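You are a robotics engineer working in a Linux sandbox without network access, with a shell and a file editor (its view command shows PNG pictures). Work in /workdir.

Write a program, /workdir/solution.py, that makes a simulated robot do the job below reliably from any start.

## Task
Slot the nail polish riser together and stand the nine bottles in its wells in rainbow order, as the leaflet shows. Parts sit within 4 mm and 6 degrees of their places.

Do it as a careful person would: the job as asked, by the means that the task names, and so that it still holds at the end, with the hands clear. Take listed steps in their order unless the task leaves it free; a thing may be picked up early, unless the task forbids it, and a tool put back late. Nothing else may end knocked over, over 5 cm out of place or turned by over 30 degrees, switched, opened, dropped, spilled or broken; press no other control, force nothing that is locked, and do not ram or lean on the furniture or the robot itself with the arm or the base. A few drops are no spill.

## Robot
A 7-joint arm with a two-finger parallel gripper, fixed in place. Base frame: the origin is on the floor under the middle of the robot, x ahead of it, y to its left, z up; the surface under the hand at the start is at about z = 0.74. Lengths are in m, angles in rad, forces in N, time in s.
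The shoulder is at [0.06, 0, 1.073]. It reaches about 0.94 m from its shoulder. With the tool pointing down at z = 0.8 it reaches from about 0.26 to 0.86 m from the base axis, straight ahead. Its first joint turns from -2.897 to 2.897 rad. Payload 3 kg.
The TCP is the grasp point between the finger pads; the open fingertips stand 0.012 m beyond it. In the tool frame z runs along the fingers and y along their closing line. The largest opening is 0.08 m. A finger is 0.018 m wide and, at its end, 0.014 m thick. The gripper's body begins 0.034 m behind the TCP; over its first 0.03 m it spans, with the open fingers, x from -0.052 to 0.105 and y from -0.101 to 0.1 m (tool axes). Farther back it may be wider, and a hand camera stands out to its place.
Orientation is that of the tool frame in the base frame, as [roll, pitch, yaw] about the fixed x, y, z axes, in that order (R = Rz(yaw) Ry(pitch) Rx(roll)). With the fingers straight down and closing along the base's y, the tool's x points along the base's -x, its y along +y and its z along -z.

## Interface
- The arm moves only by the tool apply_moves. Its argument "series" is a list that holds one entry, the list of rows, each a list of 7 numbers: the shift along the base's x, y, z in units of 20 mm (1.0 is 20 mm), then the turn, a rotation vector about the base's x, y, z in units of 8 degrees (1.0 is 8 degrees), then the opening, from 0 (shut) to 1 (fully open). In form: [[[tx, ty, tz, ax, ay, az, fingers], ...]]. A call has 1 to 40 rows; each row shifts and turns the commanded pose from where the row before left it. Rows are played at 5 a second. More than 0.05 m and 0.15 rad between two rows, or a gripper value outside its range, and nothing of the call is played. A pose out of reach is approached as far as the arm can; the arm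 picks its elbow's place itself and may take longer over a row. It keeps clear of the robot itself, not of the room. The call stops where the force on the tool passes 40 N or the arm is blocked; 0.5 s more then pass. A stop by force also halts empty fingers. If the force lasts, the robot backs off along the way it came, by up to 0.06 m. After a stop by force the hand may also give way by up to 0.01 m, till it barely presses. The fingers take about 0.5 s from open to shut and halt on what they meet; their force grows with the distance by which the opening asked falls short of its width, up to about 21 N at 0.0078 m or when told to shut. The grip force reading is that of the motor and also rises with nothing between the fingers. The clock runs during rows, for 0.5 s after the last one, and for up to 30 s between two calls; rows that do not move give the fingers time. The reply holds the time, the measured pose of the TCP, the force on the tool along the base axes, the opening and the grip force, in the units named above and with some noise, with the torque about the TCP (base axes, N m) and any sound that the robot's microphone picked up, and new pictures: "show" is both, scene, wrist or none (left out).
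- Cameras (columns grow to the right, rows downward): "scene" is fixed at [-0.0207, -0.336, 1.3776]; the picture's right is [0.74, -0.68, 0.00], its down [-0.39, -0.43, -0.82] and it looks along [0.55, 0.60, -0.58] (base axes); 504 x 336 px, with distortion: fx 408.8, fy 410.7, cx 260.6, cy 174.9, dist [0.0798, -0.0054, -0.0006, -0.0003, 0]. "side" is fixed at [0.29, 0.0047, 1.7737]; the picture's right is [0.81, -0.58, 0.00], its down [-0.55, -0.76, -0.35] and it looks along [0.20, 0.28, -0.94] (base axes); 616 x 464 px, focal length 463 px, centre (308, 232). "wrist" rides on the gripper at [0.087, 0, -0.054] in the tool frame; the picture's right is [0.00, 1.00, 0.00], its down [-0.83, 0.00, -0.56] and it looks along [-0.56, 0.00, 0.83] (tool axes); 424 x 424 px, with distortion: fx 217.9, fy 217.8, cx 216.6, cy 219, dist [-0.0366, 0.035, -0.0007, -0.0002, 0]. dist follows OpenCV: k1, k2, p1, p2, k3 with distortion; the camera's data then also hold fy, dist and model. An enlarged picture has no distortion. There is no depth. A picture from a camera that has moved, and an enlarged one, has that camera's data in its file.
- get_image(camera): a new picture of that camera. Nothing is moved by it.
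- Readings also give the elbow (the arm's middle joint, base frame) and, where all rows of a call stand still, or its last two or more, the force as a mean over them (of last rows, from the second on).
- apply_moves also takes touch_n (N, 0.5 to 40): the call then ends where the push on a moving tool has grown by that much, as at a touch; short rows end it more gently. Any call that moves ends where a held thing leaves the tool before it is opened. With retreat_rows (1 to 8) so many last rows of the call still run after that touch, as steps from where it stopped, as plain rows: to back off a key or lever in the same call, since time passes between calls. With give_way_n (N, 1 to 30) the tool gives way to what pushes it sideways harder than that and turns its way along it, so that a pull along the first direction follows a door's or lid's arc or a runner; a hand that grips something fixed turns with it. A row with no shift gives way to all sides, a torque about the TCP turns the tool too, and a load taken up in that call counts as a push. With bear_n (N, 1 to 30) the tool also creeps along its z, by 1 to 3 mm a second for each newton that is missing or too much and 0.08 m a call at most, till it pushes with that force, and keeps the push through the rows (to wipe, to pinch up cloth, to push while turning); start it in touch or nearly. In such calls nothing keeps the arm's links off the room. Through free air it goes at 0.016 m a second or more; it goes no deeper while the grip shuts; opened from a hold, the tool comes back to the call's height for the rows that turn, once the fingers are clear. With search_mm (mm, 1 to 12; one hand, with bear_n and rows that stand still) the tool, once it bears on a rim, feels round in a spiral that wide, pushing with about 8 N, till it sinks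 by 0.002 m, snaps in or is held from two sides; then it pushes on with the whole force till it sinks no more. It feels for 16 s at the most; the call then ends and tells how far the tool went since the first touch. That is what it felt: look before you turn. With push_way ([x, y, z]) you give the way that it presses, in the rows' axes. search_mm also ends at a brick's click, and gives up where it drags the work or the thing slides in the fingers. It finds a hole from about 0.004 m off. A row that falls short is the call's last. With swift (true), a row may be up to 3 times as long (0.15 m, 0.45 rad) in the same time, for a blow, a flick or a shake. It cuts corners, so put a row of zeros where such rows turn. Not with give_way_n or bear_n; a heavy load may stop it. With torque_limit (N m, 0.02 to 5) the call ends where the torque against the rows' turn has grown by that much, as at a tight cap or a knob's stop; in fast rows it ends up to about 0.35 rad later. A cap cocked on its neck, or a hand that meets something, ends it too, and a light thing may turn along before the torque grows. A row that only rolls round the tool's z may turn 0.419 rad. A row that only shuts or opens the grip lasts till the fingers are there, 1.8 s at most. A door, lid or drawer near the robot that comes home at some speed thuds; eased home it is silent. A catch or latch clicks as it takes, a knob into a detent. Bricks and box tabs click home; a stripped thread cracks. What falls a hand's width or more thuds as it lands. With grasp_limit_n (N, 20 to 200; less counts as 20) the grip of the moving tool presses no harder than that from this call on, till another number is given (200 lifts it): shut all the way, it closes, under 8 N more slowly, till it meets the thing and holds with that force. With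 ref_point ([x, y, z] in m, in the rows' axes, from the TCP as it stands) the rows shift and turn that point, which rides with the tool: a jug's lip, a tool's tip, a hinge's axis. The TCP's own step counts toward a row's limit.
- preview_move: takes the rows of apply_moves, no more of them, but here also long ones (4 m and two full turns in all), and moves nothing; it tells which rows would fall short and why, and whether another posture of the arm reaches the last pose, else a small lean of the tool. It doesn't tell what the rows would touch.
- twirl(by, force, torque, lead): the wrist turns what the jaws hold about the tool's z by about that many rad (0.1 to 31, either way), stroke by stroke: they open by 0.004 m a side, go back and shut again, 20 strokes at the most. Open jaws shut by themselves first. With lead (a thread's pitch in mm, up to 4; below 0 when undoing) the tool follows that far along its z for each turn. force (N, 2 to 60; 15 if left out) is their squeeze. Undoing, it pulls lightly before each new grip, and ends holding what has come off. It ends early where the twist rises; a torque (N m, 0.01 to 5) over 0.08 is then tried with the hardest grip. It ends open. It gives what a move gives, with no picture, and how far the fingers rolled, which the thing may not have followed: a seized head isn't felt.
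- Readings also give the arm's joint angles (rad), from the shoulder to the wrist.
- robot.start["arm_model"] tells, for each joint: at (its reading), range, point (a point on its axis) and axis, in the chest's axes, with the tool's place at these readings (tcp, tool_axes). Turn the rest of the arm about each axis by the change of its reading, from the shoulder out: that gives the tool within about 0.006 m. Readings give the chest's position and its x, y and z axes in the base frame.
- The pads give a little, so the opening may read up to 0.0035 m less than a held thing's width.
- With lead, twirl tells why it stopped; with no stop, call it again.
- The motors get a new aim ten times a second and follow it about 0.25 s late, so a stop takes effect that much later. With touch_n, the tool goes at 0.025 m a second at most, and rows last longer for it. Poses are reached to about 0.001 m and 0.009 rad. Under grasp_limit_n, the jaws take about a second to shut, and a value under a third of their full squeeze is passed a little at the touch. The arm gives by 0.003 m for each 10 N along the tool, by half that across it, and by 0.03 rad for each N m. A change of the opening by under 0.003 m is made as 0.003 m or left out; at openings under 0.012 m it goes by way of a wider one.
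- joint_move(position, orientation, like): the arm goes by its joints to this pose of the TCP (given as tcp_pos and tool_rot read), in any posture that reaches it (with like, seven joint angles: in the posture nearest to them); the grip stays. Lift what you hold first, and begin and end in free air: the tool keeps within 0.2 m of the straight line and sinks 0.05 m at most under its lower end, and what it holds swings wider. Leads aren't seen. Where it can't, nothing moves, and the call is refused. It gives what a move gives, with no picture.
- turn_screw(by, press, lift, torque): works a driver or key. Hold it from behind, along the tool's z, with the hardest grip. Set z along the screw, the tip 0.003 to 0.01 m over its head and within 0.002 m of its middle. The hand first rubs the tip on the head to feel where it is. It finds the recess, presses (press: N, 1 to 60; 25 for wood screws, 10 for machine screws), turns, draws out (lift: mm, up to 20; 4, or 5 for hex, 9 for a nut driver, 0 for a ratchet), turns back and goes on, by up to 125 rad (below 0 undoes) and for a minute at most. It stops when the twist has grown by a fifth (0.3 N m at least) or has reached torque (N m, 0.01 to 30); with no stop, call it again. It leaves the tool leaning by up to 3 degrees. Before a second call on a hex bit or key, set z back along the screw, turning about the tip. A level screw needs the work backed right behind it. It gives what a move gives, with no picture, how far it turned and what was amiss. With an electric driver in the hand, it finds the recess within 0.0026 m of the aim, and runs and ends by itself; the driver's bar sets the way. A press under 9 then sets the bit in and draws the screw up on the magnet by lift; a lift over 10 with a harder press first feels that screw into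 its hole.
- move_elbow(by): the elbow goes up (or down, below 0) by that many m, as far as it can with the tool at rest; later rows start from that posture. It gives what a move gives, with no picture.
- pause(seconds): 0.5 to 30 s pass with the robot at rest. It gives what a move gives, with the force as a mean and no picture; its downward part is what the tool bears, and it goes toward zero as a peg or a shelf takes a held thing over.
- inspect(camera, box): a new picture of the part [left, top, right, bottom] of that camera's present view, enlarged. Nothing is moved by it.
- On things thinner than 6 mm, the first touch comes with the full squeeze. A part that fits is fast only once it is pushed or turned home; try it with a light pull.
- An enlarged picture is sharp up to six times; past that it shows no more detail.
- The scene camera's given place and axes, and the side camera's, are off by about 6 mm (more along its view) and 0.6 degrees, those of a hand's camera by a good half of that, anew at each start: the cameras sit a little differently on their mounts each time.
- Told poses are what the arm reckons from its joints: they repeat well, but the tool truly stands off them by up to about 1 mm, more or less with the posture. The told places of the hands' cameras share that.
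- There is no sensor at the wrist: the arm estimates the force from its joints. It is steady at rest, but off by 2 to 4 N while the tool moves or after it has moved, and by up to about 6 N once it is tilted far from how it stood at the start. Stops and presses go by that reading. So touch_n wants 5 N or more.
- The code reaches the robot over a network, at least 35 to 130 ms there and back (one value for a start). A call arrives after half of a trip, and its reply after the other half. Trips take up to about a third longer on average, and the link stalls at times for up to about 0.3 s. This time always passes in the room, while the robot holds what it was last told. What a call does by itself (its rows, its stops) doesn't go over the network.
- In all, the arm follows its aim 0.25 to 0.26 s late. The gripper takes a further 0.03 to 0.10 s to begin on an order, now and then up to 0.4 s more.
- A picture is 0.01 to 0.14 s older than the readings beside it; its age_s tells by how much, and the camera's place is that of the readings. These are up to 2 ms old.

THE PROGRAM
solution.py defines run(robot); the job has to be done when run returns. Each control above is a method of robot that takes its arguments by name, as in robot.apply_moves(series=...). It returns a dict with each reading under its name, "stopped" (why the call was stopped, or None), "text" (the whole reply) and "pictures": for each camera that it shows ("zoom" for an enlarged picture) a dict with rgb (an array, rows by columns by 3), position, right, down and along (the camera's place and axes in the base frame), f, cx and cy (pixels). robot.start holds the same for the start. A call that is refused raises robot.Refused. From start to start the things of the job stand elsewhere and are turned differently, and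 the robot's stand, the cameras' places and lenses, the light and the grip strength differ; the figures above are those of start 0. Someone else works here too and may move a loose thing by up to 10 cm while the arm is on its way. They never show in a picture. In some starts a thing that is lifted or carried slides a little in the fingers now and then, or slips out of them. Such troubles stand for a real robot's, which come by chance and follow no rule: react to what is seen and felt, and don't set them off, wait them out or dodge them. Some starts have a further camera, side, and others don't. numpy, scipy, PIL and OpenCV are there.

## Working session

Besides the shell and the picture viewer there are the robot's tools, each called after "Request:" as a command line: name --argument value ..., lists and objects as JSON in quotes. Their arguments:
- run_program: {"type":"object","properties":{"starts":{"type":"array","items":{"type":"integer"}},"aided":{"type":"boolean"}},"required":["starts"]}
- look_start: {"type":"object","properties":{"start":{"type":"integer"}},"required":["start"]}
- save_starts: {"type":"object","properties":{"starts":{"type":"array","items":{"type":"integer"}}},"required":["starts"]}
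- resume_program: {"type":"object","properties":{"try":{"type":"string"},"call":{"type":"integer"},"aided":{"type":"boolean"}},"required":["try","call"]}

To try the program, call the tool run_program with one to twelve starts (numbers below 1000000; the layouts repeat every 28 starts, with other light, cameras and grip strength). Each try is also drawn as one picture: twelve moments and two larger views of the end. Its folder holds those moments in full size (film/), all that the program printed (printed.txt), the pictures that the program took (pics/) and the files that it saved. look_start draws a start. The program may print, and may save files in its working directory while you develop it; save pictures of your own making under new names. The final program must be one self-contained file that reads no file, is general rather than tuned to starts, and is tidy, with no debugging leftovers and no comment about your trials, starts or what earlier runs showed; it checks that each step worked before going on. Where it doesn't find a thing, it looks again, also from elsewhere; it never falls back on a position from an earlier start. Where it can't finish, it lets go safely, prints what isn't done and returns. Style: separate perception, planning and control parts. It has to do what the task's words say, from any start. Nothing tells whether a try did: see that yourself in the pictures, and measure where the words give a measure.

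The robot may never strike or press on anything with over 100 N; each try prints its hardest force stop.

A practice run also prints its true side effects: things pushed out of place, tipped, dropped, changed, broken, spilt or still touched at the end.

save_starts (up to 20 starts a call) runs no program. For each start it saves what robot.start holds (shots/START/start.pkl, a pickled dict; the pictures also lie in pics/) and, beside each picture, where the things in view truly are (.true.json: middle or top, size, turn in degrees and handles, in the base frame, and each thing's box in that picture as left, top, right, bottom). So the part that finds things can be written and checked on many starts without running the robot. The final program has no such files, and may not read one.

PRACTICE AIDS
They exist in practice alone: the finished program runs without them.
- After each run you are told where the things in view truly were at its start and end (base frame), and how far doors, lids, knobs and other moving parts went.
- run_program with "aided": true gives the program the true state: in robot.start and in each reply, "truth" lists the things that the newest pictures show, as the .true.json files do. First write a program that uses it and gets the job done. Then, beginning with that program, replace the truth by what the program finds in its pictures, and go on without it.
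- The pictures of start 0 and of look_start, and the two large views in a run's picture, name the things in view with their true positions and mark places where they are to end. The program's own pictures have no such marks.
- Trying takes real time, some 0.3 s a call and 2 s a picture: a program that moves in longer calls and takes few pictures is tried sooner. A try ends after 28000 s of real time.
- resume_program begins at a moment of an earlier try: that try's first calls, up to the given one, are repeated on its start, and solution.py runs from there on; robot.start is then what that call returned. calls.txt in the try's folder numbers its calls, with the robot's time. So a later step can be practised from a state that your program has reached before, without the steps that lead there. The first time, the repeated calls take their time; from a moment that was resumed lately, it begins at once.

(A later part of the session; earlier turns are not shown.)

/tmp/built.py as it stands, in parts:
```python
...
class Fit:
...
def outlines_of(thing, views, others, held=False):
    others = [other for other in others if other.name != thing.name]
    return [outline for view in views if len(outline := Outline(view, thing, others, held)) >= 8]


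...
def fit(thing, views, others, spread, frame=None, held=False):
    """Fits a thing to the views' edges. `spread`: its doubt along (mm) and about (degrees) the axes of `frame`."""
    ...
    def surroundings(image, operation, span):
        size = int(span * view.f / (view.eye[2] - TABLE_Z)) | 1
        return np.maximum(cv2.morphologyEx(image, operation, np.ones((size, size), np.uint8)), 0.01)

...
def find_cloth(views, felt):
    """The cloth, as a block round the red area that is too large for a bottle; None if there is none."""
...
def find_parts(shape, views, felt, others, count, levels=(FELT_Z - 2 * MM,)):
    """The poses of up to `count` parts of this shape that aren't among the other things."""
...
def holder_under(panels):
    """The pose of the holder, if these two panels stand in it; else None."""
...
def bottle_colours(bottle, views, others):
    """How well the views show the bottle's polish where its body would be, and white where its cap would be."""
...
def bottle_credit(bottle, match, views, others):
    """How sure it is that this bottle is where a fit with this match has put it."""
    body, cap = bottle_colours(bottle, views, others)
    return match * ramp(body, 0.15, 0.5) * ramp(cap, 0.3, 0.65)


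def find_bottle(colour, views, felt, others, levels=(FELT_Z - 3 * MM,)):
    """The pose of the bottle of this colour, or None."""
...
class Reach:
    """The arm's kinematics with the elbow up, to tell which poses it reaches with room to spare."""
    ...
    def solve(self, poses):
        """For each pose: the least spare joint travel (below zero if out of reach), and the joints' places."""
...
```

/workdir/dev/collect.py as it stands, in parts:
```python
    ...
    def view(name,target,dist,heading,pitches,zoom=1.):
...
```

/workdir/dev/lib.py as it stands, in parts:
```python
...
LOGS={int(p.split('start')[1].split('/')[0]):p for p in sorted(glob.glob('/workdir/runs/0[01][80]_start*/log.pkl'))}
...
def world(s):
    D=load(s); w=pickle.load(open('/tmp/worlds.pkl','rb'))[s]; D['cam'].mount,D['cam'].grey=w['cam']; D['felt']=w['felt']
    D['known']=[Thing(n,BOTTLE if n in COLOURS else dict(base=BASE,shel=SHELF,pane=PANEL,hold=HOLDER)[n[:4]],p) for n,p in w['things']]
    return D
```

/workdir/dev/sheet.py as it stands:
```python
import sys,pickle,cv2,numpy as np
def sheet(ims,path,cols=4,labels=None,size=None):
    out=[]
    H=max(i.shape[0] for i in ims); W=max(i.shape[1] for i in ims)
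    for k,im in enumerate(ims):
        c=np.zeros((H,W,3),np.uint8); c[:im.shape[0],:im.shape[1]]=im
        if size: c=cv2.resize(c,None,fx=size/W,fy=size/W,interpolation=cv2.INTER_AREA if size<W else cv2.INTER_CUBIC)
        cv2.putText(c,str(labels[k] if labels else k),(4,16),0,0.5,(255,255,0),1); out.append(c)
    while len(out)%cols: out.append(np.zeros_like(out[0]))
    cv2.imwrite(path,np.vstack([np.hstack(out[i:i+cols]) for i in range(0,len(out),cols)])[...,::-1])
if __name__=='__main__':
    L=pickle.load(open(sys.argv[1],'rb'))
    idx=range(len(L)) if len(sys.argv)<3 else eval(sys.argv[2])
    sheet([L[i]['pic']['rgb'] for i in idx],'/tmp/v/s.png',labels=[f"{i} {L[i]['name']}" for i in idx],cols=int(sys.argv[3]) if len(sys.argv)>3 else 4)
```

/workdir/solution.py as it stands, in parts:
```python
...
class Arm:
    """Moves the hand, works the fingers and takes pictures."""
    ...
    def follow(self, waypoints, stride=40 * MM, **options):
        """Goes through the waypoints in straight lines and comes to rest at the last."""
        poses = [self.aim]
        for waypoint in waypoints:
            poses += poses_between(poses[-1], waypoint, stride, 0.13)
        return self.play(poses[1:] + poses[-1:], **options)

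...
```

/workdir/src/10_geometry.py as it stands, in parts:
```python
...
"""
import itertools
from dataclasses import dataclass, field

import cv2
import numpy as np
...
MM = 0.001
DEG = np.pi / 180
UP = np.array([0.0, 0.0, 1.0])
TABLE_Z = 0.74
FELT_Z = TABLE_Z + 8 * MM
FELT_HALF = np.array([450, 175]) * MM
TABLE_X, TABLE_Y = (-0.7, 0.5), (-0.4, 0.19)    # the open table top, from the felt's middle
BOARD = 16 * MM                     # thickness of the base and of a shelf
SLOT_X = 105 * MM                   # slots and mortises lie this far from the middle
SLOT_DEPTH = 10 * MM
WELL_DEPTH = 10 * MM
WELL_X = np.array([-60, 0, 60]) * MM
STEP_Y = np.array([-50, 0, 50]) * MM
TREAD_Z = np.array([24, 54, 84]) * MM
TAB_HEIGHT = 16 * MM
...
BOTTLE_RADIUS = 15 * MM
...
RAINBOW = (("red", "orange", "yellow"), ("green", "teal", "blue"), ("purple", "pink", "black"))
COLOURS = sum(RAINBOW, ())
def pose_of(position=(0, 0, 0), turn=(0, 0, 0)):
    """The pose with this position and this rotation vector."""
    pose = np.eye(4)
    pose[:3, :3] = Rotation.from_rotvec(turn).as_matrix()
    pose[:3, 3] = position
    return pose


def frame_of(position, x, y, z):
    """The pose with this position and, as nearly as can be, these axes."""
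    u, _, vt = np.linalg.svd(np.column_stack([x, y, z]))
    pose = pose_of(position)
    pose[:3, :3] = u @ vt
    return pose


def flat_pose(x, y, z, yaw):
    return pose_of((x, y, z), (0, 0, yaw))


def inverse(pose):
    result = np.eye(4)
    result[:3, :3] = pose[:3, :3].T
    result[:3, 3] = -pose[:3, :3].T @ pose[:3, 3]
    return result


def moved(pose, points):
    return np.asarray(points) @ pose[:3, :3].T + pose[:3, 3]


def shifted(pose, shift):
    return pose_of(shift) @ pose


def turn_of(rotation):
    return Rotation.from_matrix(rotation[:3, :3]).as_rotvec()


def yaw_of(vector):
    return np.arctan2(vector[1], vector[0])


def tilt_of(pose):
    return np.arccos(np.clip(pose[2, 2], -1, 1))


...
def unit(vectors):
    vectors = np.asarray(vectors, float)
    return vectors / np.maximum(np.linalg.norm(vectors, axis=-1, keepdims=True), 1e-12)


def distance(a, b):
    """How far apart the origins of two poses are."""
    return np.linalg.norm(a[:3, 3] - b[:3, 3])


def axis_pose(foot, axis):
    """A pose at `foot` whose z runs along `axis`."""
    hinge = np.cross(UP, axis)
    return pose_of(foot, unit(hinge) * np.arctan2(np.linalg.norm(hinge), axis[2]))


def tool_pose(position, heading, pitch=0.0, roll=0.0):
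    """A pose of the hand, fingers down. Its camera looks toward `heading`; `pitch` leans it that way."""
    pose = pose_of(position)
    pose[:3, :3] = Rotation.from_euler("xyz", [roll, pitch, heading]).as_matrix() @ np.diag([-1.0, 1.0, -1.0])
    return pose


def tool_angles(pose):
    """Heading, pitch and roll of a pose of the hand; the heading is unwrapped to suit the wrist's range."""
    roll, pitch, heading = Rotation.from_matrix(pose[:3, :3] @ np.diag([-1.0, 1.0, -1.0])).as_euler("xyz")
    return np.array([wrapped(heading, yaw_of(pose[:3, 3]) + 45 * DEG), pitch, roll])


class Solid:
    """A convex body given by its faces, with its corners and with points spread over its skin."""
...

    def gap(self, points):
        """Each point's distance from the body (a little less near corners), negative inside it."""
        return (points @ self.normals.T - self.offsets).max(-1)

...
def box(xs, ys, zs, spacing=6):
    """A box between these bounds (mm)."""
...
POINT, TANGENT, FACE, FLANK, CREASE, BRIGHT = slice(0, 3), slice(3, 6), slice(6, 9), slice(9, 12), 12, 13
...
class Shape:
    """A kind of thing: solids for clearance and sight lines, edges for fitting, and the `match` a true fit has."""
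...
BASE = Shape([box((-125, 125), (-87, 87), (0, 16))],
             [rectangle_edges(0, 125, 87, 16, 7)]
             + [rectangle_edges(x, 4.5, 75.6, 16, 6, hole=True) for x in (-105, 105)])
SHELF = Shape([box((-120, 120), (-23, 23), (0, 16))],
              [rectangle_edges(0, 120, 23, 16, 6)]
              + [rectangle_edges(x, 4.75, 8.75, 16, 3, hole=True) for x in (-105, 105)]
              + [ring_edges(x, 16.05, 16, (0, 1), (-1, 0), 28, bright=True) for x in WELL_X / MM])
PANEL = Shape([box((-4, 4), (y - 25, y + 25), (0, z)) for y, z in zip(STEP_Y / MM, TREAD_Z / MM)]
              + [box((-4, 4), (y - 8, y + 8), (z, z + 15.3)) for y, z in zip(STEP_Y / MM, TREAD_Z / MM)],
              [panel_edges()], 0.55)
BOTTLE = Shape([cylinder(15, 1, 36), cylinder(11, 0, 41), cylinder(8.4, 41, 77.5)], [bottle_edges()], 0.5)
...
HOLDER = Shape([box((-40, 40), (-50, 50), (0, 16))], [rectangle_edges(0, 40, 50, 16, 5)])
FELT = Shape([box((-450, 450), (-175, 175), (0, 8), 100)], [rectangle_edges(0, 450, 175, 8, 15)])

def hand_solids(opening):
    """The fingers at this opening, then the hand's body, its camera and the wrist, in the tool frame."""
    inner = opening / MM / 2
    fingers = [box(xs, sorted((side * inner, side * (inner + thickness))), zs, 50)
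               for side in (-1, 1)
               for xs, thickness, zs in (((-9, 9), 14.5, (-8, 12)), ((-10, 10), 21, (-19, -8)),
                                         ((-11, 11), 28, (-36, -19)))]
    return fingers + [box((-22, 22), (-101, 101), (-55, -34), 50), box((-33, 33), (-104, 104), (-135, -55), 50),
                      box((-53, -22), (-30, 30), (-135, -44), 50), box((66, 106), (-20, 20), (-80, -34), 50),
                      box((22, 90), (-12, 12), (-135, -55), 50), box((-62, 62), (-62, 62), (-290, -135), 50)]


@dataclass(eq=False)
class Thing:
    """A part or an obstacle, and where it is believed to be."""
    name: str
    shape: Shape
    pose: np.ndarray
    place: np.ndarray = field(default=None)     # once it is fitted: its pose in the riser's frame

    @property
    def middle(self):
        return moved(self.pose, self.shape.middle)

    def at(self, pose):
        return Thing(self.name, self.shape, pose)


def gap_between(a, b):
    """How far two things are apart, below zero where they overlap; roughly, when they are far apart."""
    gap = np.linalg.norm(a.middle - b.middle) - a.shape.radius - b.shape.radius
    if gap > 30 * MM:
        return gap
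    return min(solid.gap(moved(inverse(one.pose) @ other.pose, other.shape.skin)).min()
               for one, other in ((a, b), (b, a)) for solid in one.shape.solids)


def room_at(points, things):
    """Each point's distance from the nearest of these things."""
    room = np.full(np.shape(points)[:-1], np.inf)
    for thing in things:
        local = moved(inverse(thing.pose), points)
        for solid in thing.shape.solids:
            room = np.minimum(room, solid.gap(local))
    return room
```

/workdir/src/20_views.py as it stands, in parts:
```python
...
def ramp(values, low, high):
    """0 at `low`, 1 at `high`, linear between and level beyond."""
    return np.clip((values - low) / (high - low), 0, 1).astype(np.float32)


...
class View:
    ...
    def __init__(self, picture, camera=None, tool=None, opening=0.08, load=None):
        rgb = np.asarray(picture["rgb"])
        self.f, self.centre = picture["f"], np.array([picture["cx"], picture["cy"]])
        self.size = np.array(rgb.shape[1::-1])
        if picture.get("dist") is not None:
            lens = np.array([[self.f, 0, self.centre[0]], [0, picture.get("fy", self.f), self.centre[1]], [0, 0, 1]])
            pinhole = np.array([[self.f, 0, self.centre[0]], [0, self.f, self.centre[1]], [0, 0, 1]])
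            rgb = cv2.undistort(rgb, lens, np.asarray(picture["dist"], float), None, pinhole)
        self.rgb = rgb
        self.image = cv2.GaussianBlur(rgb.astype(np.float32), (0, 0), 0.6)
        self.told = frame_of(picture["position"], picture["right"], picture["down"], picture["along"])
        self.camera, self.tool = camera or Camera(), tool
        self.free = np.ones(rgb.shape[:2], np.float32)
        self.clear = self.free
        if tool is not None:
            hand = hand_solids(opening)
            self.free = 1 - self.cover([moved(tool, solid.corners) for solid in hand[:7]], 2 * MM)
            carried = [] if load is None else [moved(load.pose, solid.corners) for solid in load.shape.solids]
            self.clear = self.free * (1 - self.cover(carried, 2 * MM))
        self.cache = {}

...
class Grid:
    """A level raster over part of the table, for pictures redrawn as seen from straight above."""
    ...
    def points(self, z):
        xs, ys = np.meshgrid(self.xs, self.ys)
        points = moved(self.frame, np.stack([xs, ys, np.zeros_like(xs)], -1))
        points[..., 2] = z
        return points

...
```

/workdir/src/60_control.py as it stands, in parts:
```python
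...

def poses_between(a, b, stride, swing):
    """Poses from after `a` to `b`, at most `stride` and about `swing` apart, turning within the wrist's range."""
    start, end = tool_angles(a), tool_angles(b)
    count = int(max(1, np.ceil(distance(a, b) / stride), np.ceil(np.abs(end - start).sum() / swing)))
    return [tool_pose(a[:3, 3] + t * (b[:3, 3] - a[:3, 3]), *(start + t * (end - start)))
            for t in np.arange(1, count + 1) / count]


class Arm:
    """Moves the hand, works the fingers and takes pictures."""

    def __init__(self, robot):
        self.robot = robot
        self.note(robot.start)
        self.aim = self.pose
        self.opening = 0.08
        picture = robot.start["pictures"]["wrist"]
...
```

```bash
cd /workdir && python - <<'E'
s=open('src/10_geometry.py').read()
s=s.replace("import itertools\nfrom dataclasses import dataclass, field\n","import itertools\nfrom dataclasses import dataclass, field\nfrom functools import lru_cache\n")
s=s.replace('''    def gap(self, points):''','''    def at(self, pose):
        return Solid(self.normals @ pose[:3, :3].T, moved(pose, self.corners), moved(pose, self.skin))

    def gap(self, points):''')
s=s.replace('''def hand_solids(opening):
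    """The fingers at this opening, then the hand's body, its camera and the wrist, in the tool frame."""
    inner = opening / MM / 2
''','''@lru_cache(maxsize=None)
def hand_solids(opening_mm):
    """The fingers at this opening, then the hand's body, its camera and the wrist, in the tool frame."""
    inner = opening_mm / 2
''')
a=s.index("@dataclass(eq=False)"); b=s.index("def gap_between")
s=s[:a]+'''@dataclass(eq=False)
class Thing:
    """A part or an obstacle, and where it is believed to be; while it is `lost`, where it last was."""
    name: str
    shape: Shape
    pose: np.ndarray
    lost: bool = False

    @property
    def middle(self):
        return moved(self.pose, self.shape.middle)

    def at(self, pose):
        return Thing(self.name, self.shape, pose)


def joined(name, things):
    """The things as one rigid thing, in the frame of the first."""
    solids, edges = [], []
    for thing in things:
        pose = inverse(things[0].pose) @ thing.pose
        solids += [solid.at(pose) for solid in thing.shape.solids]
        rows = thing.shape.edges.copy()
        rows[:, POINT] = moved(pose, rows[:, POINT])
        for direction in (TANGENT, FACE, FLANK):
            rows[:, direction] = rows[:, direction] @ pose[:3, :3].T
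        edges.append(rows)
    return Thing(name, Shape(solids, edges, 0.5), things[0].pose)


def twins(shape):
    """The turns about its own z that leave a shape as it was (a selection, for a bottle)."""
    count = {BOTTLE: 24, PANEL: 1}.get(shape, 2)
    return [flat_pose(0, 0, 0, 2 * np.pi * i / count) for i in range(count)]


def aligned(shape, pose, like):
    """Of the poses that put a shape in the same place as `pose` does, the one nearest to `like`."""
    if shape is BOTTLE:
        return frame_of(pose[:3, 3], *(axis_pose((0, 0, 0), pose[:3, 2] @ like[:3, :3])[:3, :3].T @ like[:3, :3].T))
    return max((pose @ twin for twin in twins(shape)), key=lambda twin: twin[:3, 0] @ like[:3, 0])


def mismatch(shape, a, b):
    """How far the shape's middle lies apart at two poses, and by what angle it is turned."""
    a = aligned(shape, a, b)
    return np.linalg.norm(moved(a, shape.middle) - moved(b, shape.middle)), np.linalg.norm(turn_of(inverse(a) @ b))


'''+s[b:]
open('src/10_geometry.py','w').write(s)
s=open('src/20_views.py').read()
s=s.replace("hand = hand_solids(opening)","hand = hand_solids(round(opening / MM))")
open('src/20_views.py','w').write(s)
E
cat > src/35_world.py <<'E'


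@dataclass(eq=False)
class Place:
    """Where a part belongs, in the frame of the riser's base, and how deep it goes in there."""
    name: str
    shape: Shape
    pose: np.ndarray
    depth: float

    def takes(self, part):
        return part.shape is self.shape and (self.shape is not BOTTLE or part.name == self.name)


def leaflet_places():
    """The places in the leaflet's order: panels, shelves, then the bottles row by row from the top."""
    floor = BOARD - SLOT_DEPTH
    places = [Place(side + " panel", PANEL, pose_of((x, 0, floor)), SLOT_DEPTH)
              for side, x in (("left", -SLOT_X), ("right", SLOT_X))]
    places += [Place(level + " shelf", SHELF, pose_of((0, y, floor + z)), TAB_HEIGHT)
               for level, y, z in zip(("bottom", "middle", "top"), STEP_Y, TREAD_Z)]
    places += [Place(colour, BOTTLE, pose_of((x, y, floor + z + BOARD - WELL_DEPTH)), WELL_DEPTH)
               for row, y, z in zip(RAINBOW, STEP_Y[::-1], TREAD_Z[::-1]) for colour, x in zip(row, WELL_X)]
    return places


PLACES = leaflet_places()


class World:
    """What is believed about the table and everything on it, and how pictures keep that up to date."""

    def __init__(self, felt):
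        self.set_felt(felt)
        self.base = Thing("base", BASE, felt, lost=True)
        self.parts = [Thing("panel %d" % i, PANEL, felt, lost=True) for i in (1, 2)]
        self.parts += [Thing("shelf %d" % i, SHELF, felt, lost=True) for i in (1, 2, 3)]
        self.parts += [Thing(colour, BOTTLE, felt, lost=True) for colour in COLOURS]
        self.clutter = {}
        self.held = None

    def set_felt(self, felt):
        """Sets the felt's pose, and with it the floor of the work and the leaflet that leans behind it."""
        self.felt = felt
        self.floor = [Thing("felt", FELT, felt), Thing("table", Shape([box((-2e3, 2e3), (-2e3, 2e3), (-99, 0), 2e3)]), felt)]
        self.leaflet = Thing("leaflet", Shape([box((-450, 450), (0, 200), (0, 330), 500)]),
                             felt @ pose_of((0, FELT_HALF[1] + 10 * MM, 0), (-25 * DEG, 0, 0)))

    def things(self, without=()):
        """Everything on the table whose place is known, but for what the hand holds."""
        return [thing for thing in [self.base] + self.parts + list(self.clutter.values())
                if not thing.lost and thing is not self.held and thing not in without]

    def missing(self):
        return [thing for thing in [self.base] + self.parts if thing.lost]

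    def occupant(self, place):
        """The part that sits in this place, or None."""
        for part in self.things():
            if place.takes(part):
                shift, turn = mismatch(part.shape, inverse(self.base.pose) @ part.pose, place.pose)
                if shift < 4 * MM and turn < 6 * DEG:
                    return part
        return None

    def riser(self):
        """The base and the parts that sit in their places on it."""
        return [self.base] + [part for part in map(self.occupant, PLACES) if part]

    def loose(self):
        riser = self.riser()
        return [part for part in self.things(without=riser) if part in self.parts]

    def seat(self, place):
        """The pose that a part gets in this place, going by the parts that carry it."""
        nominal = self.base.pose @ place.pose
        if place.shape is SHELF:
            panels = [self.occupant(side) or Thing("", PANEL, self.base.pose @ side.pose) for side in PLACES[:2]]
            left, right = (moved(panel.pose, (0, *(place.pose - PLACES[0].pose)[1:3, 3])) for panel in panels)
            across = unit(right - left)
            return frame_of((left + right) / 2, across, np.cross(nominal[:3, 2], across), nominal[:3, 2])
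        for shelf_place in PLACES[2:5] if place.shape is BOTTLE else ():
            shelf = self.occupant(shelf_place)
            if shelf and shelf_place.pose[1, 3] == place.pose[1, 3]:
                return aligned(SHELF, shelf.pose, nominal) @ inverse(shelf_place.pose) @ place.pose
        return nominal

    def measure(self, part, views, spread):
        """Fits a part near where it is believed to be. Returns whether it is there; None if it is out of sight."""
        others = self.things(without=[part])
        result = fit(part, views, others, spread)
        if result.shown < 0.25:
            return None
        credit = result.match
        if part.shape is BOTTLE:
            credit = bottle_credit(part.at(result.pose), result.match, views, others)
        if credit > part.shape.match:
            part.pose = result.pose
        return credit > part.shape.match

    def measure_riser(self, views, spread):
        """As `measure`, for the base and everything that sits on it, as one."""
        members = self.riser()
        riser = joined("riser", members)
        result = fit(riser, views, self.things(without=members), spread)
        if result.shown < 0.1:
            return None
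        if result.match > riser.shape.match:
            self.carry_along(members, result.pose)
        return result.match > riser.shape.match

    @staticmethod
    def carry_along(members, pose):
        change = pose @ inverse(members[0].pose)
        for member in members:
            member.pose = change @ member.pose

    def review(self, views):
        """Marks as lost whatever these views ought to show, and don't."""
        for thing in [self.base] + self.loose():
            others = self.things(without=[thing])
            near = [view for view in views if view.f / np.linalg.norm(thing.middle - view.eye) > 0.4 / MM]
            outlines = [outline for outline in outlines_of(thing, near, others) if len(outline) > 0.5 * outline.possible]
            if thing.lost or not outlines:
                continue
            near = [outline.view for outline in outlines]
            if thing.shape is BOTTLE:
                there = bottle_colours(thing, near, others)[0] > 0.2 and fit(thing, near, others, (2, 2, 1, 1, 1, 0)).match > 0.4
            else:
                there = fit(thing, near, others, (2, 2, 1, 1, 1, 1)).match > thing.shape.match - 0.1
            if not there and (thing is not self.base or not self.measure_riser(near, (3, 3, 1, 1, 1, 2))):
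                thing.lost = True

    def recheck(self, views):
        """Measures every part anew in these views, and marks as lost those that are no longer there."""
        if not self.base.lost and self.measure_riser(views, (4, 4, 1, 1, 1, 2)) is False:
            self.base.lost = True
        for part in self.things(without=self.riser()[1:] if self.base.lost else ()):
            if part in self.parts and self.measure(part, views, (3, 3, 2, 2, 2, 2)) is False:
                part.lost = True

    def find_base(self, views):
        """Looks for the base, bare or with what had been fitted to it."""
        members = self.riser()
        others = self.things(without=members)
        if len(members) == 1:
            poses = find_parts(BASE, views, self.felt, others, 1)
        else:
            riser = joined("riser", members)
            shifts = itertools.product(np.arange(-100, 101, 40) * MM, repeat=2)
            fits = [fit(riser.at(shifted(riser.pose, (*shift, 0))), views, others, (15, 15, 2, 1, 1, 8)) for shift in shifts]
            best = max(fits, key=lambda result: result.match * (result.shown > 0.3))
            poses = [best.pose] if best.match > 0.6 else []
        for pose in poses:
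            away = flat_pose(0, 0, 0, yaw_of(pose[:3, 3]) - np.pi / 2)
            self.carry_along(members, aligned(BASE, pose, away) if len(members) == 1 else pose)
            self.base.lost = False

    def find(self, views, thorough=False):
        """Looks for the lost things in these views; if `thorough`, also on top of the riser."""
        if self.base.lost:
            self.find_base(views)
        levels = [FELT_Z - 2 * MM] + [FELT_Z + z for z in (BOARD, *(TREAD_Z + 22 * MM)) if thorough]
        for shape in (SHELF, PANEL):
            wanted = [part for part in self.missing() if part.shape is shape]
            others = self.things(without=self.clutter.values())
            poses = find_parts(shape, views, self.felt, others, len(wanted), levels) if wanted else []
            for part, pose in zip(wanted, poses):
                part.pose, part.lost = pose, False
            if shape is PANEL and len(poses) == 2 and (holder := holder_under(poses)) is not None:
                self.clutter["holder"] = Thing("holder", HOLDER, holder)
        for bottle in self.missing():
            pose = find_bottle(bottle.name, views, self.felt, self.things(), levels) if bottle.shape is BOTTLE else None
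            if pose is not None:
                bottle.pose, bottle.lost = pose, False
E
cat > src/45_plan.py <<'E'


HOVER = 80 * MM                     # the hand looks at a part, or at its place, from this far above it
ROOMY = 12 * MM                     # more clearance than this is no better


class Space:
    """Tells how far the hand, the arm and a load stay from the given things and from the surroundings."""

    def __init__(self, world, things):
        self.world = world
        self.points = np.vstack([moved(thing.pose, thing.shape.skin) for thing in things] + [np.zeros((0, 3))])

    def near(self, point, radius):
        return self.points[(np.abs(self.points - point) < radius).all(1)]

    def hand(self, tool, opening):
        solids = hand_solids(round(opening / MM))
        corners = moved(tool, np.vstack([solid.corners for solid in solids]))
        if room_at(corners, self.world.floor).min() < 0.9 * MM:
            return -1.0
        local = moved(inverse(tool), self.points)
        local = local[(np.abs(local[:, :2]) < 0.14).all(1) & (local[:, 2] < 0.045)]
        gaps = [solid.gap(local).min(initial=np.inf) for solid in solids]
        return min(*gaps, room_at(corners, [self.world.leaflet]).min() - 8 * MM)

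    def forearm(self, joints):
        along = np.linspace(joints[3], joints[4], 6)
        gaps = [np.linalg.norm(self.near(point, 0.1) - point, axis=1).min(initial=np.inf) for point in along]
        return min(*gaps, room_at(along, self.world.floor + [self.world.leaflet]).min()) - 75 * MM

    def load(self, part):
        return min(room_at(self.near(part.middle, part.shape.radius + 30 * MM), [part]).min(initial=np.inf),
                   room_at(moved(part.pose, part.shape.corners), [self.world.leaflet]).min())


@dataclass(eq=False)
class Grip:
    """A way to hold a part: the hand's pose in the part's frame, the width between the pads, and a cost."""
    pose: np.ndarray
    width: float
    cost: float


def grips_of(shape):
    if shape is PANEL:
        return [Grip(tool_pose((0, y * MM, z * MM), heading * DEG, pitch * DEG), 8 * MM, cost + abs(pitch) / 30)
                for y, z, heading, cost in ((36, 74, 90, 0), (50, 78, 90, 0.5), (36, 74, -90, 2))
                for pitch in (0, -15, 15, -30, 30)]
    if shape is SHELF:
        return [Grip(tool_pose((x * MM, 0, BOARD + abs(pitch) / 15 * MM), 0, pitch * DEG), 46 * MM,
                     (x / 45) ** 2 + abs(pitch) / 30)
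                for x in (0, -20, 20, -40, 40, -60, 60, -85, 85) for pitch in (0, -12, 12, -24, 24, -36, 36)]
    steep = [Grip(tool_pose((0, 0, 68 * MM), 0, pitch * DEG), 17.5 * MM, abs(pitch) / 30) for pitch in (0, -10, 10, -22, 22)]
    slanted = [Grip(tool_pose((np.sign(pitch) * 3 * MM, 0, 65 * MM), 0, pitch * DEG), 17.5 * MM, 1)
               for pitch in (-35, 35, -42, 42, -50, 50, -58, 58)]
    return steep + slanted + [Grip(tool_pose((0, 0, 22 * MM), 0, pitch * DEG), 30 * MM, 3) for pitch in (-90, 90)]


GRIPS = {shape: grips_of(shape) for shape in (PANEL, SHELF, BOTTLE)}


@dataclass
class Stance:
    """The hand at a part: the part's pose, the hand's pose, how far the fingers open there, and a cost."""
    part: np.ndarray
    tool: np.ndarray
    opening: float
    cost: float


def best_stance(reach, space, poses, grip, margins):
    """Of the part's (cost, pose) pairs, the one at which the hand has this grip most easily; None if it can't."""
    options = []
    for cost, pose in poses:
        tool = pose @ grip.pose
        lean = np.arccos(np.clip(-tool[2, 2], -1, 1))
        if lean < 60 * DEG and abs(tool[2, 1]) < 0.2:
            options.append((cost + lean / (60 * DEG) + 5 * abs(tool[2, 1]), pose, tool))
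    if not options:
        return None
    spare, joints = reach.solve([shifted(tool, UP * lift) for lift in (0, HOVER) for _, _, tool in options])
    spare = spare.reshape(2, -1).min(0)
    costs = np.array([option[0] for option in options]) + 2 * ramp(spare, 0.25, 0)
    best = None
    for i in [i for i in np.argsort(costs) if spare[i] > 0][:60]:
        if best and costs[i] >= best.cost:
            break
        _, pose, tool = options[i]
        rooms = [min(space.hand(tool, grip.width + 2 * margin), margin + 4 * MM) for margin in margins]
        opening = grip.width + 2 * margins[np.argmax(rooms)]
        room = min(max(rooms), space.forearm(joints[i]))
        if room > 1.5 * MM:
            room = min(room, *(space.hand(shifted(tool, UP * lift), opening) for lift in (15 * MM, 35 * MM, 60 * MM)))
        cost = costs[i] + 3 * ramp(room, min(ROOMY, max(margins) + 4 * MM), 0) ** 2
        if room > 1.5 * MM and (best is None or cost < best.cost):
            best = Stance(pose, tool, opening, cost)
    return best


def spun(shape, poses):
    """The (cost, pose) pairs with all their twins; a twin costs the more, the farther it is turned."""
    turning = 0.3 * (shape is BOTTLE)
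    return [(cost + turning * (1 - twin[0, 0]), pose @ twin) for cost, pose in poses for twin in twins(shape)]


def pick_stance(reach, space, part, grip):
    pose = part.pose
    if part.shape is BOTTLE:
        heading = yaw_of(pose[:3, 2] if tilt_of(pose) > 5 * DEG else pose[:3, 3])
        pose = aligned(BOTTLE, pose, flat_pose(0, 0, 0, heading))
    return best_stance(reach, space, spun(part.shape, [(0, pose)]), grip, np.array([8, 6, 4, 2.5]) * MM)


def put_stance(reach, space, shape, goals, grip):
    return best_stance(reach, space, spun(shape, goals), grip, [4 * MM])


@dataclass
class Move:
    """A part's way from where it is to a goal, in one grip."""
    grip: Grip
    pick: Stance
    put: Stance

    @property
    def cost(self):
        return self.grip.cost + self.pick.cost + self.put.cost


def plan_move(reach, world, part, goals, things=None):
    """The easiest move of the part to one of the (cost, pose) goals among these things; None if there is none."""
    others = [thing for thing in (world.things() if things is None else things) if thing is not part]
    space, best = Space(world, others), None
    lifted = [space.load(part.at(shifted(part.pose, UP * lift))) for lift in (0, 10 * MM, 25 * MM, 50 * MM)]
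    if min(lifted) < min(lifted[0], 0) - 2.5 * MM:
        return None
    for grip in sorted(GRIPS[part.shape], key=lambda grip: grip.cost):
        if best and grip.cost >= best.cost:
            break
        pick = pick_stance(reach, space, part, grip)
        if pick and not (best and grip.cost + pick.cost >= best.cost):
            put = put_stance(reach, space, part.shape, goals, grip)
            if put and not (best and Move(grip, pick, put).cost >= best.cost):
                best = Move(grip, pick, put)
    return best


def free_places(world, part, lying=False):
    """(cost, pose) pairs at which the part can be set down on the felt or the table, well clear of all else."""
    if part.shape is BOTTLE and lying:
        rests = [pose_of(UP * BOTTLE_RADIUS, (0, 0, yaw)) @ pose_of((-30 * MM, 0, 0), (0, np.pi / 2, 0))
                 for yaw in np.arange(8) * np.pi / 4]
    else:
        rests = [flat_pose(0, 0, 0, yaw) for yaw in np.arange(1 if part.shape is BOTTLE else 4) * np.pi / 4]
    grid = Grid(world.felt, (-0.44, 0.44), (-0.34, 0.14), 20 * MM)
    spots = grid.points(0).reshape(-1, 3)
    radii = np.linalg.norm(spots, axis=1)
    spots = spots[(radii > 0.38) & (radii < 0.74)]
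    places = []
    for rest in rests:
        turned = flat_pose(0, 0, 0, yaw_of(world.felt[:3, 0])) @ rest
        outline = spots[:, None] + moved(turned, part.shape.skin[::len(part.shape.skin) // 40]) * (1, 1, 0)
        inset = (FELT_HALF - np.abs(moved(inverse(world.felt), outline)[..., :2])).min(-1)
        on_felt, on_table = inset.min(1) > 12 * MM, inset.max(1) < -12 * MM
        room = room_at(outline + UP * (FELT_Z + 8 * MM), world.things(without=[part])).min(1)
        room = np.minimum(room, moved(inverse(world.felt), outline)[..., 1].min(1) - TABLE_Y[0])
        for i in np.flatnonzero((on_felt | on_table) & (room > 30 * MM)):
            pose = shifted(turned, spots[i] + UP * (FELT_Z if on_felt[i] else TABLE_Z))
            places.append((2 * ramp(room[i], 0.09, 0.03) + 2 * distance(pose, part.pose) + 0.3 * on_table[i], pose))
    chosen = []
    for cost, pose in sorted(places, key=lambda place: place[0]):
        if len(chosen) < 16 and all(distance(pose, other) > 50 * MM or pose[:3, 0] @ other[:3, 0] < 0.9
                                    or pose[:3, 2] @ other[:3, 2] < 0.9 for _, other in chosen):
            chosen.append((cost, pose))
    return chosen


def poses_between(a, b, stride, swing):
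    """Poses from after `a` to `b`, at most `stride` and about `swing` apart, turning within the wrist's range."""
    start, end = tool_angles(a), tool_angles(b)
    count = int(max(1, np.ceil(distance(a, b) / stride), np.ceil(np.abs(end - start).sum() / swing)))
    return [tool_pose(a[:3, 3] + t * (b[:3, 3] - a[:3, 3]), *(start + t * (end - start)))
            for t in np.arange(1, count + 1) / count]


def plan_path(reach, world, start, end, opening, hold=None):
    """Waypoints that lead up, across and down to `end`, as low as is safe; None if no height will do."""
    space = Space(world, world.things())

    def is_free(poses):
        spare, joints = reach.solve(poses)
        return spare.min() > -0.05 and all(
            min(space.hand(shifted(pose, -UP * 15 * MM), opening), space.forearm(links)) > 8 * MM
            and (hold is None or space.load(world.held.at(shifted(pose @ hold, -UP * 15 * MM))) > 8 * MM)
            for pose, links in zip(poses, joints))

    middle = (start[:3, 3] + end[:3, 3]) / 2
    heading = (tool_angles(start)[0] + tool_angles(end)[0]) / 2
    detour = tool_pose((*unit(middle[:2]) * 0.52, 0), heading)
    for corners in ([start, end], [start, detour, end]):
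        for height in np.arange(max(start[2, 3], end[2, 3]), 1.25, 20 * MM):
            level = [shifted(pose, UP * (height - pose[2, 3])) for pose in corners]
            if all(is_free(poses_between(a, b, 30 * MM, 0.2)) for a, b in zip(level, level[1:])):
                return level + [end]
    return None


def plan_view(reach, world, camera, target, away, heading, pitch):
    """A pose of the hand near this heading and pitch from which its camera has `target` in the middle, this far away."""
    options = sorted(itertools.product((0, -30, 30, -60, 60), (0, -10, 10, -20, 20, -32, 32)),
                     key=lambda change: abs(change[0]) / 2 + abs(change[1]))
    poses = []
    for turn, lean in options:
        pose = tool_pose((0, 0, 0), heading + turn * DEG, pitch + lean * DEG)
        poses.append(shifted(pose, target - moved(pose @ camera, UP * away)))
    spare, joints = reach.solve(poses)
    space = Space(world, world.things())
    for pose, travel, links in zip(poses, spare, joints):
        if travel > 0.05 and pose[2, 3] > TABLE_Z + 0.2 and min(space.hand(pose, 0.08), space.forearm(links)) > 40 * MM:
            return pose
    return None
E
cat > /tmp/t10.py <<'E'
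import sys; sys.path.insert(0,'/workdir/dev')
from lib import *
for s in (LOGS if len(sys.argv)<2 else map(int,sys.argv[1:])):
    D=world(s); W=World(D['felt']); reach=Reach(D['start'])
    K={t.name:t for t in D['known']}
    away=flat_pose(0,0,0,yaw_of(K['base'].pose[:3,3])-np.pi/2)
    W.base.pose,W.base.lost=aligned(BASE,K['base'].pose,away),False
    for p in W.parts:
        n=p.name if p.name in K else p.name[:5]+str(int(p.name[-1])-1)
        p.pose,p.lost=K[n].pose,False
    W.clutter['holder']=K['holder']; c=find_cloth(D['views'][:3],W.felt); W.clutter['cloth']=c
    out=[]; t0=time.time()
    for place in PLACES:
        ms=[(plan_move(reach,W,p,[(0,W.seat(place))]),p) for p in W.loose() if place.takes(p)]
        ok=[m for m in ms if m[0]]
        if not ok:
            p=ms[0][1]; m=plan_move(reach,W,p,free_places(W,p)); out.append(f'{place.name}:NONE park {m and round(m.cost,1)}'); p.pose=W.seat(place); continue
        m,p=min(ok,key=lambda x:x[0].cost); p.pose=m.put.part
        a=tool_angles(m.grip.pose)[1]/DEG
        out.append('%s %.1f'%(place.name[:3],m.cost)+('(p%.0f x%.0f o%.0f %.1f/%.1f)'%(a,m.grip.pose[0,3]/MM,(m.pick.opening-m.grip.width)/MM,m.pick.cost,m.put.cost) if m.cost>1 else ''))
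    print(s,'%.0fs'%(time.time()-t0),' '.join(out))
E
python - <<'E'
s=open('/workdir/src/60_control.py').read()
a=s.index('def poses_between'); b=s.index('class Arm')
open('/workdir/src/60_control.py','w').write(s[:a]+s[b:])
E
python /tmp/t10.py
```

```text
0 8s lef 0.8 rig 0.1 bot 0.1 mid 0.1 top 1.0(p-12 x-20 o16 0.2/0.2) red 0.0 ora 0.0 yel 0.6 gre 0.7 tea 1.7(p22 x0 o16 0.4/0.6) blu 1.3(p10 x0 o16 0.7/0.3) pur 1.2(p0 x0 o16 0.5/0.7) pin 2.2(p22 x0 o16 0.4/1.1) bla 0.9
14 11s lef 0.8 rig 0.1 bot 2.2(p0 x0 o16 0.5/1.8) mid 0.2 top 3.3(p0 x-60 o16 1.5/0.0) red 0.7 ora 0.1 yel 0.6 gre 0.7 teal:NONE park None blu 2.4(p-50 x-3 o16 0.3/1.1) pur 0.7 pin 1.7(p-10 x0 o16 0.9/0.5) bla 0.9
17 8s lef 0.4 rig 0.7 bot 0.1 mid 0.1 top 1.0 red 0.0 ora 0.1 yel 0.4 gre 1.9(p22 x0 o16 0.5/0.6) tea 1.4(p10 x0 o16 0.2/0.9) blu 0.8 pur 1.1(p0 x0 o16 0.4/0.7) pink:NONE park None bla 0.9
18 12s lef 0.6 rig 0.1 bot 1.0 mid 0.9 top 4.2(p36 x40 o16 1.4/0.8) red 0.7 ora 0.0 yel 0.0 gre 1.6(p10 x0 o16 0.2/1.1) tea 0.9 blu 1.3(p10 x0 o16 0.7/0.3) pur 0.7 pin 1.3(p0 x0 o16 0.4/0.9) bla 0.9
13 8s lef 0.5 rig 0.1 bot 0.8 mid 1.6(p0 x0 o5 1.6/0.0) top 3.8(p24 x40 o16 1.8/0.4) red 0.0 ora 0.7 yel 0.1 gre 0.3 tea 0.3 blu 0.3 pur 0.8 pin 0.9 bla 1.5(p-10 x0 o16 0.7/0.4)
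21 5s lef 0.8 rig 0.0 bot 0.1 mid 0.1 top 1.7(p-12 x-40 o16 0.3/0.2) red 0.0 ora 0.2 yel 0.7 gre 0.3 tea 0.3 blu 1.0 pur 1.9(p22 x0 o16 0.4/0.8) pin 1.3(p-10 x0 o16 0.5/0.4) bla 0.9
22 8s lef 0.5 rig 0.1 bot 0.9 mid 0.4 top 0.0 red 2.2(p22 x0 o16 1.1/0.4) ora 0.1 yel 0.7 gre 0.4 tea 1.1(p-10 x0 o16 0.4/0.4) blu 0.6 purple:NONE park None pin 1.5(p0 x0 o16 0.6/0.9) bla 2.4(p35 x3 o16 0.6/0.8)
24 13s lef 3.1(p15 x0 o8 0.8/1.3) rig 0.5 bot 0.9 mid 1.3(p12 x0 o16 0.7/0.2) top 0.7 red 0.7 ora 0.2 yel 1.5(p10 x0 o16 1.0/0.1) gre 1.8(p0 x0 o16 0.0/1.7) tea 1.3(p0 x0 o16 0.0/1.3) blu 0.9 pur 2.6(p35 x3 o16 0.6/0.9) pin 1.7(p-10 x0 o16 0.5/0.9) bla 1.1(p10 x0 o16 0.2/0.5)
27 7s lef 1.0 rig 0.1 bot 0.7 mid 0.2 top 1.7(p-12 x-40 o16 0.3/0.2) red 0.7 ora 0.1 yel 0.1 gre 0.7 tea 0.9 blu 0.8 pur 0.8 pin 0.9 bla 0.9
4 12s lef 0.8 rig 0.1 bot 0.5 mid 1.7(p-12 x-20 o16 0.5/0.6) top 2.5(p-24 x-40 o16 0.5/0.4) red 1.4(p10 x0 o16 0.9/0.2) ora 0.1 yellow:NONE park None gre 0.3 tea 1.4(p10 x0 o16 0.2/0.9) blu 0.2 pur 1.9(p22 x0 o16 0.4/0.8) pin 1.4(p-10 x0 o16 0.6/0.5) bla 1.5(p0 x0 o16 0.7/0.9)
7 9s lef 0.5 rig 0.2 bot 0.1 mid 0.7 top 1.7(p-12 x-40 o16 0.3/0.2) red 0.1 ora 0.1 yel 0.1 gre 1.4(p10 x0 o16 0.2/0.9) tea 0.4 blu 0.8 pur 1.7(p-10 x0 o16 1.0/0.4) pin 1.2(p-10 x0 o16 0.5/0.4) bla 0.9
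70 10s lef 0.5 rig 0.1 bot 2.3(p0 x-60 o16 0.5/0.0) mid 0.6 top 1.7(p-12 x-40 o16 0.3/0.2) red 0.6 ora 0.1 yel 0.6 gre 0.7 teal:NONE park None blu 2.4(p-50 x-3 o16 0.2/1.1) pur 0.7 pin 1.7(p-10 x0 o16 0.9/0.5) bla 0.9
```

```bash
cd /workdir && cat >> dev/lib.py <<'E'
def full_world(s):
    D=world(s); W=World(D['felt']); reach=Reach(D['start'])
    K={t.name:t for t in D['known']}
    away=flat_pose(0,0,0,yaw_of(K['base'].pose[:3,3])-np.pi/2)
    W.base.pose,W.base.lost=aligned(BASE,K['base'].pose,away),False
    for p in W.parts:
        n=p.name if p.name in K else p.name[:5]+str(int(p.name[-1])-1)
        p.pose,p.lost=K[n].pose,False
    W.clutter['holder']=K['holder']; W.clutter['cloth']=find_cloth(D['views'][:3],W.felt)
    return D,W,reach
E
cat > /tmp/t11.py <<'E'
import sys; sys.path.insert(0,'/workdir/dev')
from lib import *
for s,c in ((17,'pink'),(22,'purple'),(4,'yellow')):
    D,W,reach=full_world(s); p=[q for q in W.parts if q.name==c][0]
    print(s,p.pose[:3,3].round(4)*1000,p.pose[:3,2],len(free_places(W,p)))
    sp=Space(W,W.things(without=[p])); em=Space(W,[])
    pose=aligned(BOTTLE,p.pose,flat_pose(0,0,0,yaw_of(p.pose[:3,2])))
    for g in GRIPS[BOTTLE][5:]:
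        for tw in (twins(BOTTLE)[0],twins(BOTTLE)[12]):
            t=pose@tw@g.pose; lean=np.arccos(-t[2,2])/DEG
            if lean<61: print('  ',(tool_angles(g.pose)[1]/DEG).round(),'lean %.0f roll %.2f z %.1f'%(lean,t[2,1],(t[2,3]-.74)/MM),'spare',reach.solve([t,shifted(t,UP*.08)])[0],'room %.1f %.1f'%(sp.hand(t,.03)/MM,em.hand(t,.03)/MM),'put',(lambda x:x and round(x.cost,1))(put_stance(reach,sp,BOTTLE,free_places(W,p),g)))
E
python /tmp/t11.py
```

```text
17 [ 234.2 -431.1  755. ] [-0.71  0.7   0.01] 16
   -35.0 lean 55 roll -0.00 z 18.4 spare [-2.68 -2.5 ] room -1000.0 -1000.0 put 1.6
   35.0 lean 55 roll 0.00 z 18.4 spare [0.08 0.17] room -1000.0 -1000.0 put 1.1
   -42.0 lean 48 roll -0.00 z 18.4 spare [-2.62 -2.42] room -25.1 381.7 put 1.6
   42.0 lean 48 roll 0.00 z 18.4 spare [0.07 0.19] room -1000.0 -1000.0 put 1.2
   -50.0 lean 40 roll -0.00 z 18.4 spare [-2.54 -2.29] room -25.1 381.2 put 1.7
   50.0 lean 40 roll 0.00 z 18.4 spare [0.08 0.23] room -1000.0 -1000.0 put 1.4
   -58.0 lean 32 roll -0.00 z 18.4 spare [-2.43 -2.07] room -22.2 366.1 put None
   58.0 lean 32 roll 0.00 z 18.4 spare [0.14 0.07] room -1000.0 -1000.0 put 1.5
   -90.0 lean 0 roll -0.00 z 15.1 spare [0.01 0.  ] room -3.8 273.5 put None
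   90.0 lean 0 roll 0.00 z 15.1 spare [0.01 0.21] room -3.8 325.7 put None
22 [466.5  10.8 752.6] [-1.   -0.04  0.04] 16
   -35.0 lean 53 roll -0.00 z 18.1 spare [-1.82 -1.69] room -23.6 385.0 put 1.4
   35.0 lean 53 roll 0.00 z 18.1 spare [-1.82 -1.69] room -1000.0 -1000.0 put 1.1
   -42.0 lean 46 roll -0.00 z 18.1 spare [-1.64 -1.45] room -27.7 384.3 put 1.5
   42.0 lean 46 roll 0.00 z 18.1 spare [-1.64 -1.45] room -1000.0 -1000.0 put 1.3
   -50.0 lean 38 roll -0.00 z 18.1 spare [-1.4  -1.16] room -25.7 380.8 put 1.6
   50.0 lean 38 roll 0.00 z 18.1 spare [-1.4  -1.16] room -1000.0 -1000.0 put 1.4
   -58.0 lean 30 roll -0.00 z 18.1 spare [-1.14 -0.86] room -20.2 365.7 put None
   58.0 lean 30 roll 0.00 z 18.1 spare [-1.14 -0.86] room -1000.0 -1000.0 put 1.5
   -90.0 lean 2 roll -0.00 z 13.5 spare [-0.05  0.19] room -9.4 273.7 put None
   90.0 lean 2 roll 0.00 z 13.5 spare [-0.05  0.19] room -9.4 326.0 put None
4 [459.7 135.6 753.2] [-1.   -0.03  0.01] 16
   -35.0 lean 54 roll -0.00 z 17.1 spare [-1.65 -0.02] room -1000.0 -1000.0 put 1.3
   35.0 lean 54 roll 0.00 z 17.1 spare [-1.65 -1.01] room -1000.0 -1000.0 put 1.3
   -42.0 lean 47 roll -0.00 z 17.1 spare [-1.49 -0.01] room -10.4 394.4 put 1.4
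   42.0 lean 47 roll 0.00 z 17.1 spare [-1.49 -0.95] room -1000.0 -1000.0 put 1.4
   -50.0 lean 39 roll -0.00 z 17.1 spare [-1.28  0.03] room -11.2 393.2 put 1.6
   50.0 lean 39 roll 0.00 z 17.1 spare [-1.28 -0.85] room -1000.0 -1000.0 put 1.5
   -58.0 lean 31 roll -0.00 z 17.1 spare [-1.06  0.04] room -12.5 378.0 put None
   58.0 lean 31 roll 0.00 z 17.1 spare [-1.06 -0.68] room -1000.0 -1000.0 put 1.7
   -90.0 lean 1 roll -0.00 z 13.5 spare [-0.06  0.17] room -9.3 285.5 put None
   90.0 lean 1 roll 0.00 z 13.5 spare [-0.06  0.17] room -9.3 337.8 put None<sys>:0: UserWarning: Gimbal lock detected. Setting third angle to zero since it is not possible to uniquely determine all angles.
```

```bash
cd /workdir && cat > dev/prev.py <<'E'

def run(robot):
    import pickle,time
    arm=Arm(robot); out=[]
    arm.follow([tool_pose((0.5,0,1.0),0)])
    for r in (0.32,0.38,0.44,0.52,0.65,0.8,0.88,0.94):
        for heading in (0,90,180):
            for pitch in (0,-25,25,-45,45,-65,65):
                for z in (0.76,):
                    T=tool_pose((r,0,z),heading*DEG,pitch*DEG)
                    up=shifted(T,UP*(0.95-z)); P=[arm.aim]+poses_between(arm.aim,up,0.05,0.2); P+=poses_between(up,T,0.04,0.2)
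                    rows=[[*map(float,(b[:3,3]-a[:3,3])/0.02),*map(float,turn_of(b[:3,:3]@a[:3,:3].T)/(8*DEG)),1.0] for a,b in zip(P,P[1:])]
                    try: rep=robot.preview_move(series=[rows])
                    except robot.Refused as e: rep={'text':'refused '+str(e)}
                    out.append((r,heading,pitch,z,len(rows),{k:v for k,v in rep.items() if k not in('pictures','truth')}))
    pickle.dump((out,robot.start),open('prev.pkl','wb'))
E
cat src/*.py dev/prev.py > solution.py
```

```text
(no output)
```

Request:
run_program --starts '[0]'

```text
start 0: the program ran to its end; ended at 16 s after 169 calls; force stops 0; side effects: none; picture: runs/011_start0/film.png
truly, at the start (base frame, m): riser base middle [0.606, 0.251, 0.756], turned 173.0 degrees; stepped side panel middle [0.567, -0.121, 0.803], turned -90.0 degrees; stepped side panel middle [0.567, -0.169, 0.803], turned -90.0 degrees; riser shelf middle [0.444, 0.522, 0.754], turned -46.0 degrees; riser shelf middle [0.588, 0.52, 0.756], turned -90.0 degrees; riser shelf middle [0.693, 0.495, 0.756], turned -83.0 degrees; polish bottle middle [0.582, 0.012, 0.787], turned -7.0 degrees; polish bottle middle [0.618, -0.065, 0.787], turned 116.0 degrees; polish bottle middle [0.518, 0.016, 0.787], turned -48.0 degrees; polish bottle middle [0.643, 0.064, 0.787], turned 34.0 degrees; polish bottle middle [0.363, 0.127, 0.779], turned 13.0 degrees; polish bottle middle [0.405, -0.026, 0.779], turned 70.0 degrees; polish bottle middle [0.521, -0.073, 0.787], turned 105.0 degrees; polish bottle middle [0.392, 0.037, 0.779], turned 112.0 degrees; polish bottle middle [0.629, 0.006, 0.787], turned -90.0 degrees; beige felt board middle [0.66, 0.24, 0.744], turned -90.0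 degrees
truly, at the end (base frame, m): riser base middle [0.606, 0.251, 0.756], turned 173.0 degrees; stepped side panel middle [0.567, -0.121, 0.803], turned -90.0 degrees; stepped side panel middle [0.567, -0.169, 0.803], turned -90.0 degrees; riser shelf middle [0.444, 0.522, 0.754], turned -46.0 degrees; riser shelf middle [0.588, 0.52, 0.756], turned -90.0 degrees; riser shelf middle [0.693, 0.495, 0.756], turned -83.0 degrees; polish bottle middle [0.582, 0.012, 0.787], turned -7.0 degrees; polish bottle middle [0.618, -0.065, 0.787], turned 116.0 degrees; polish bottle middle [0.518, 0.016, 0.787], turned -48.0 degrees; polish bottle middle [0.643, 0.064, 0.787], turned 34.0 degrees; polish bottle middle [0.363, 0.127, 0.779], turned 13.0 degrees; polish bottle middle [0.405, -0.026, 0.779], turned 70.0 degrees; polish bottle middle [0.521, -0.073, 0.787], turned 105.0 degrees; polish bottle middle [0.392, 0.037, 0.779], turned 112.0 degrees; polish bottle middle [0.629, 0.006, 0.787], turned -90.0 degrees; panel holder middle [0.577, -0.145, 0.756], turned -90.0 degrees
```

```bash
cd /workdir && cat > /tmp/t12.py <<'E'
import sys; sys.path.insert(0,'/workdir/dev')
from lib import *
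out,st=pickle.load(open('runs/011_start0/prev.pkl','rb'))
if len(sys.argv)>1:
    print(out[0][5]); print(out[3][5]['text']); print(out[-1][5]['text'])
reach=Reach(st)
sp,_=reach.solve([tool_pose((r,0,z),h*DEG,p*DEG) for r,h,p,z,n,rep in out])
for i in range(0,len(out),21):
    print(out[i][0],' | '.join(' '.join('%s%5.2f'%('x' if 'short' in out[j][5]['text'] and 'none' not in out[j][5]['text'].lower() else ' ',sp[j]) for j in range(k,k+7)) for k in (i,i+7,i+14)))
E
python /tmp/t12.py 1
```

```text
{'stopped': None, 'text': "would fall short: row 5, 6, 7, 8, 9 (row 5: the arm would meet the robot's body; short by 0.021 m and 0.0 rad; another posture of the arm reaches the last pose)", 'would fall short': "row 5, 6, 7, 8, 9 (row 5: the arm would meet the robot's body; short by 0.021 m and 0.0 rad; another posture of the arm reaches the last pose)"}
would fall short: row 2, 3, 4, 5, 6, 7, 8, 9 (row 2: joint 4 at its end (1 is at the shoulder); short by 0.006 m and 0.017 rad; no clear posture reaches the last pose from here; it does with the tool turned by [-0.122, 0.192, -0.14] rad about the base axes)
would fall short: row 27 (row 27: joint 2 at its end (1 is at the shoulder); short by 0.008 m and 0.0 rad; no clear posture reaches the last pose from here)
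0.32 x-0.35 x-1.28   0.13 x-1.93   0.38 x-1.52   0.64 | x-0.35   0.08   0.08   0.16   0.16   0.30   0.30 | x-0.35   0.13 x-1.28   0.38 x-1.93   0.43 x-1.52
0.38  -0.22 x-1.05   0.31 x-1.69   0.57 x-2.15   0.85 |  -0.22   0.22   0.22   0.30   0.30   0.44   0.44 |  -0.22   0.31 x-1.05   0.43 x-1.69   0.43 x-2.15
0.44  -0.10  -0.87   0.51 x-1.49   0.78 x-1.96   0.78 |  -0.10   0.31   0.31   0.45   0.45   0.59   0.59 |  -0.10   0.43  -0.87   0.43 x-1.49   0.43 x-1.96
0.52   0.04  -0.68   0.69  -1.25   0.84 x-1.73   0.59 |   0.04   0.37   0.37   0.68   0.68   0.73   0.81 |   0.04   0.43  -0.68   0.43  -1.25   0.43 x-1.73
0.65   0.29  -0.40   0.75  -0.93   0.46 x-1.39 x-1.00 |   0.29   0.51   0.51   0.81   0.81   0.67   0.67 |   0.29   0.43  -0.40   0.43  -0.93 x-1.00 x-1.39
0.8   0.55  -0.06 x-1.00  -0.58 x-1.00 x-1.01 x-1.00 |   0.55   0.50   0.50   0.39   0.39   0.10   0.10 |   0.43 x-1.00  -0.06 x-1.00  -0.58 x-1.00 x-1.01
0.88 x-1.00   0.18 x-1.00  -0.35 x-1.00 x-0.77 x-1.00 | x-1.00 x-1.00 x-1.00 x-1.00 x-1.00 x-1.00 x-1.00 | x-1.00 x-1.00   0.18 x-1.00  -0.35 x-1.00 x-0.77
0.94 x-1.00 x-1.00 x-1.00  -0.08 x-1.00 x-0.38 x-1.00 | x-1.00 x-1.00 x-1.00 x-1.00 x-1.00 x-1.00 x-1.00 | x-1.00 x-1.00 x-1.00 x-1.00  -0.08 x-1.00 x-0.38
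```

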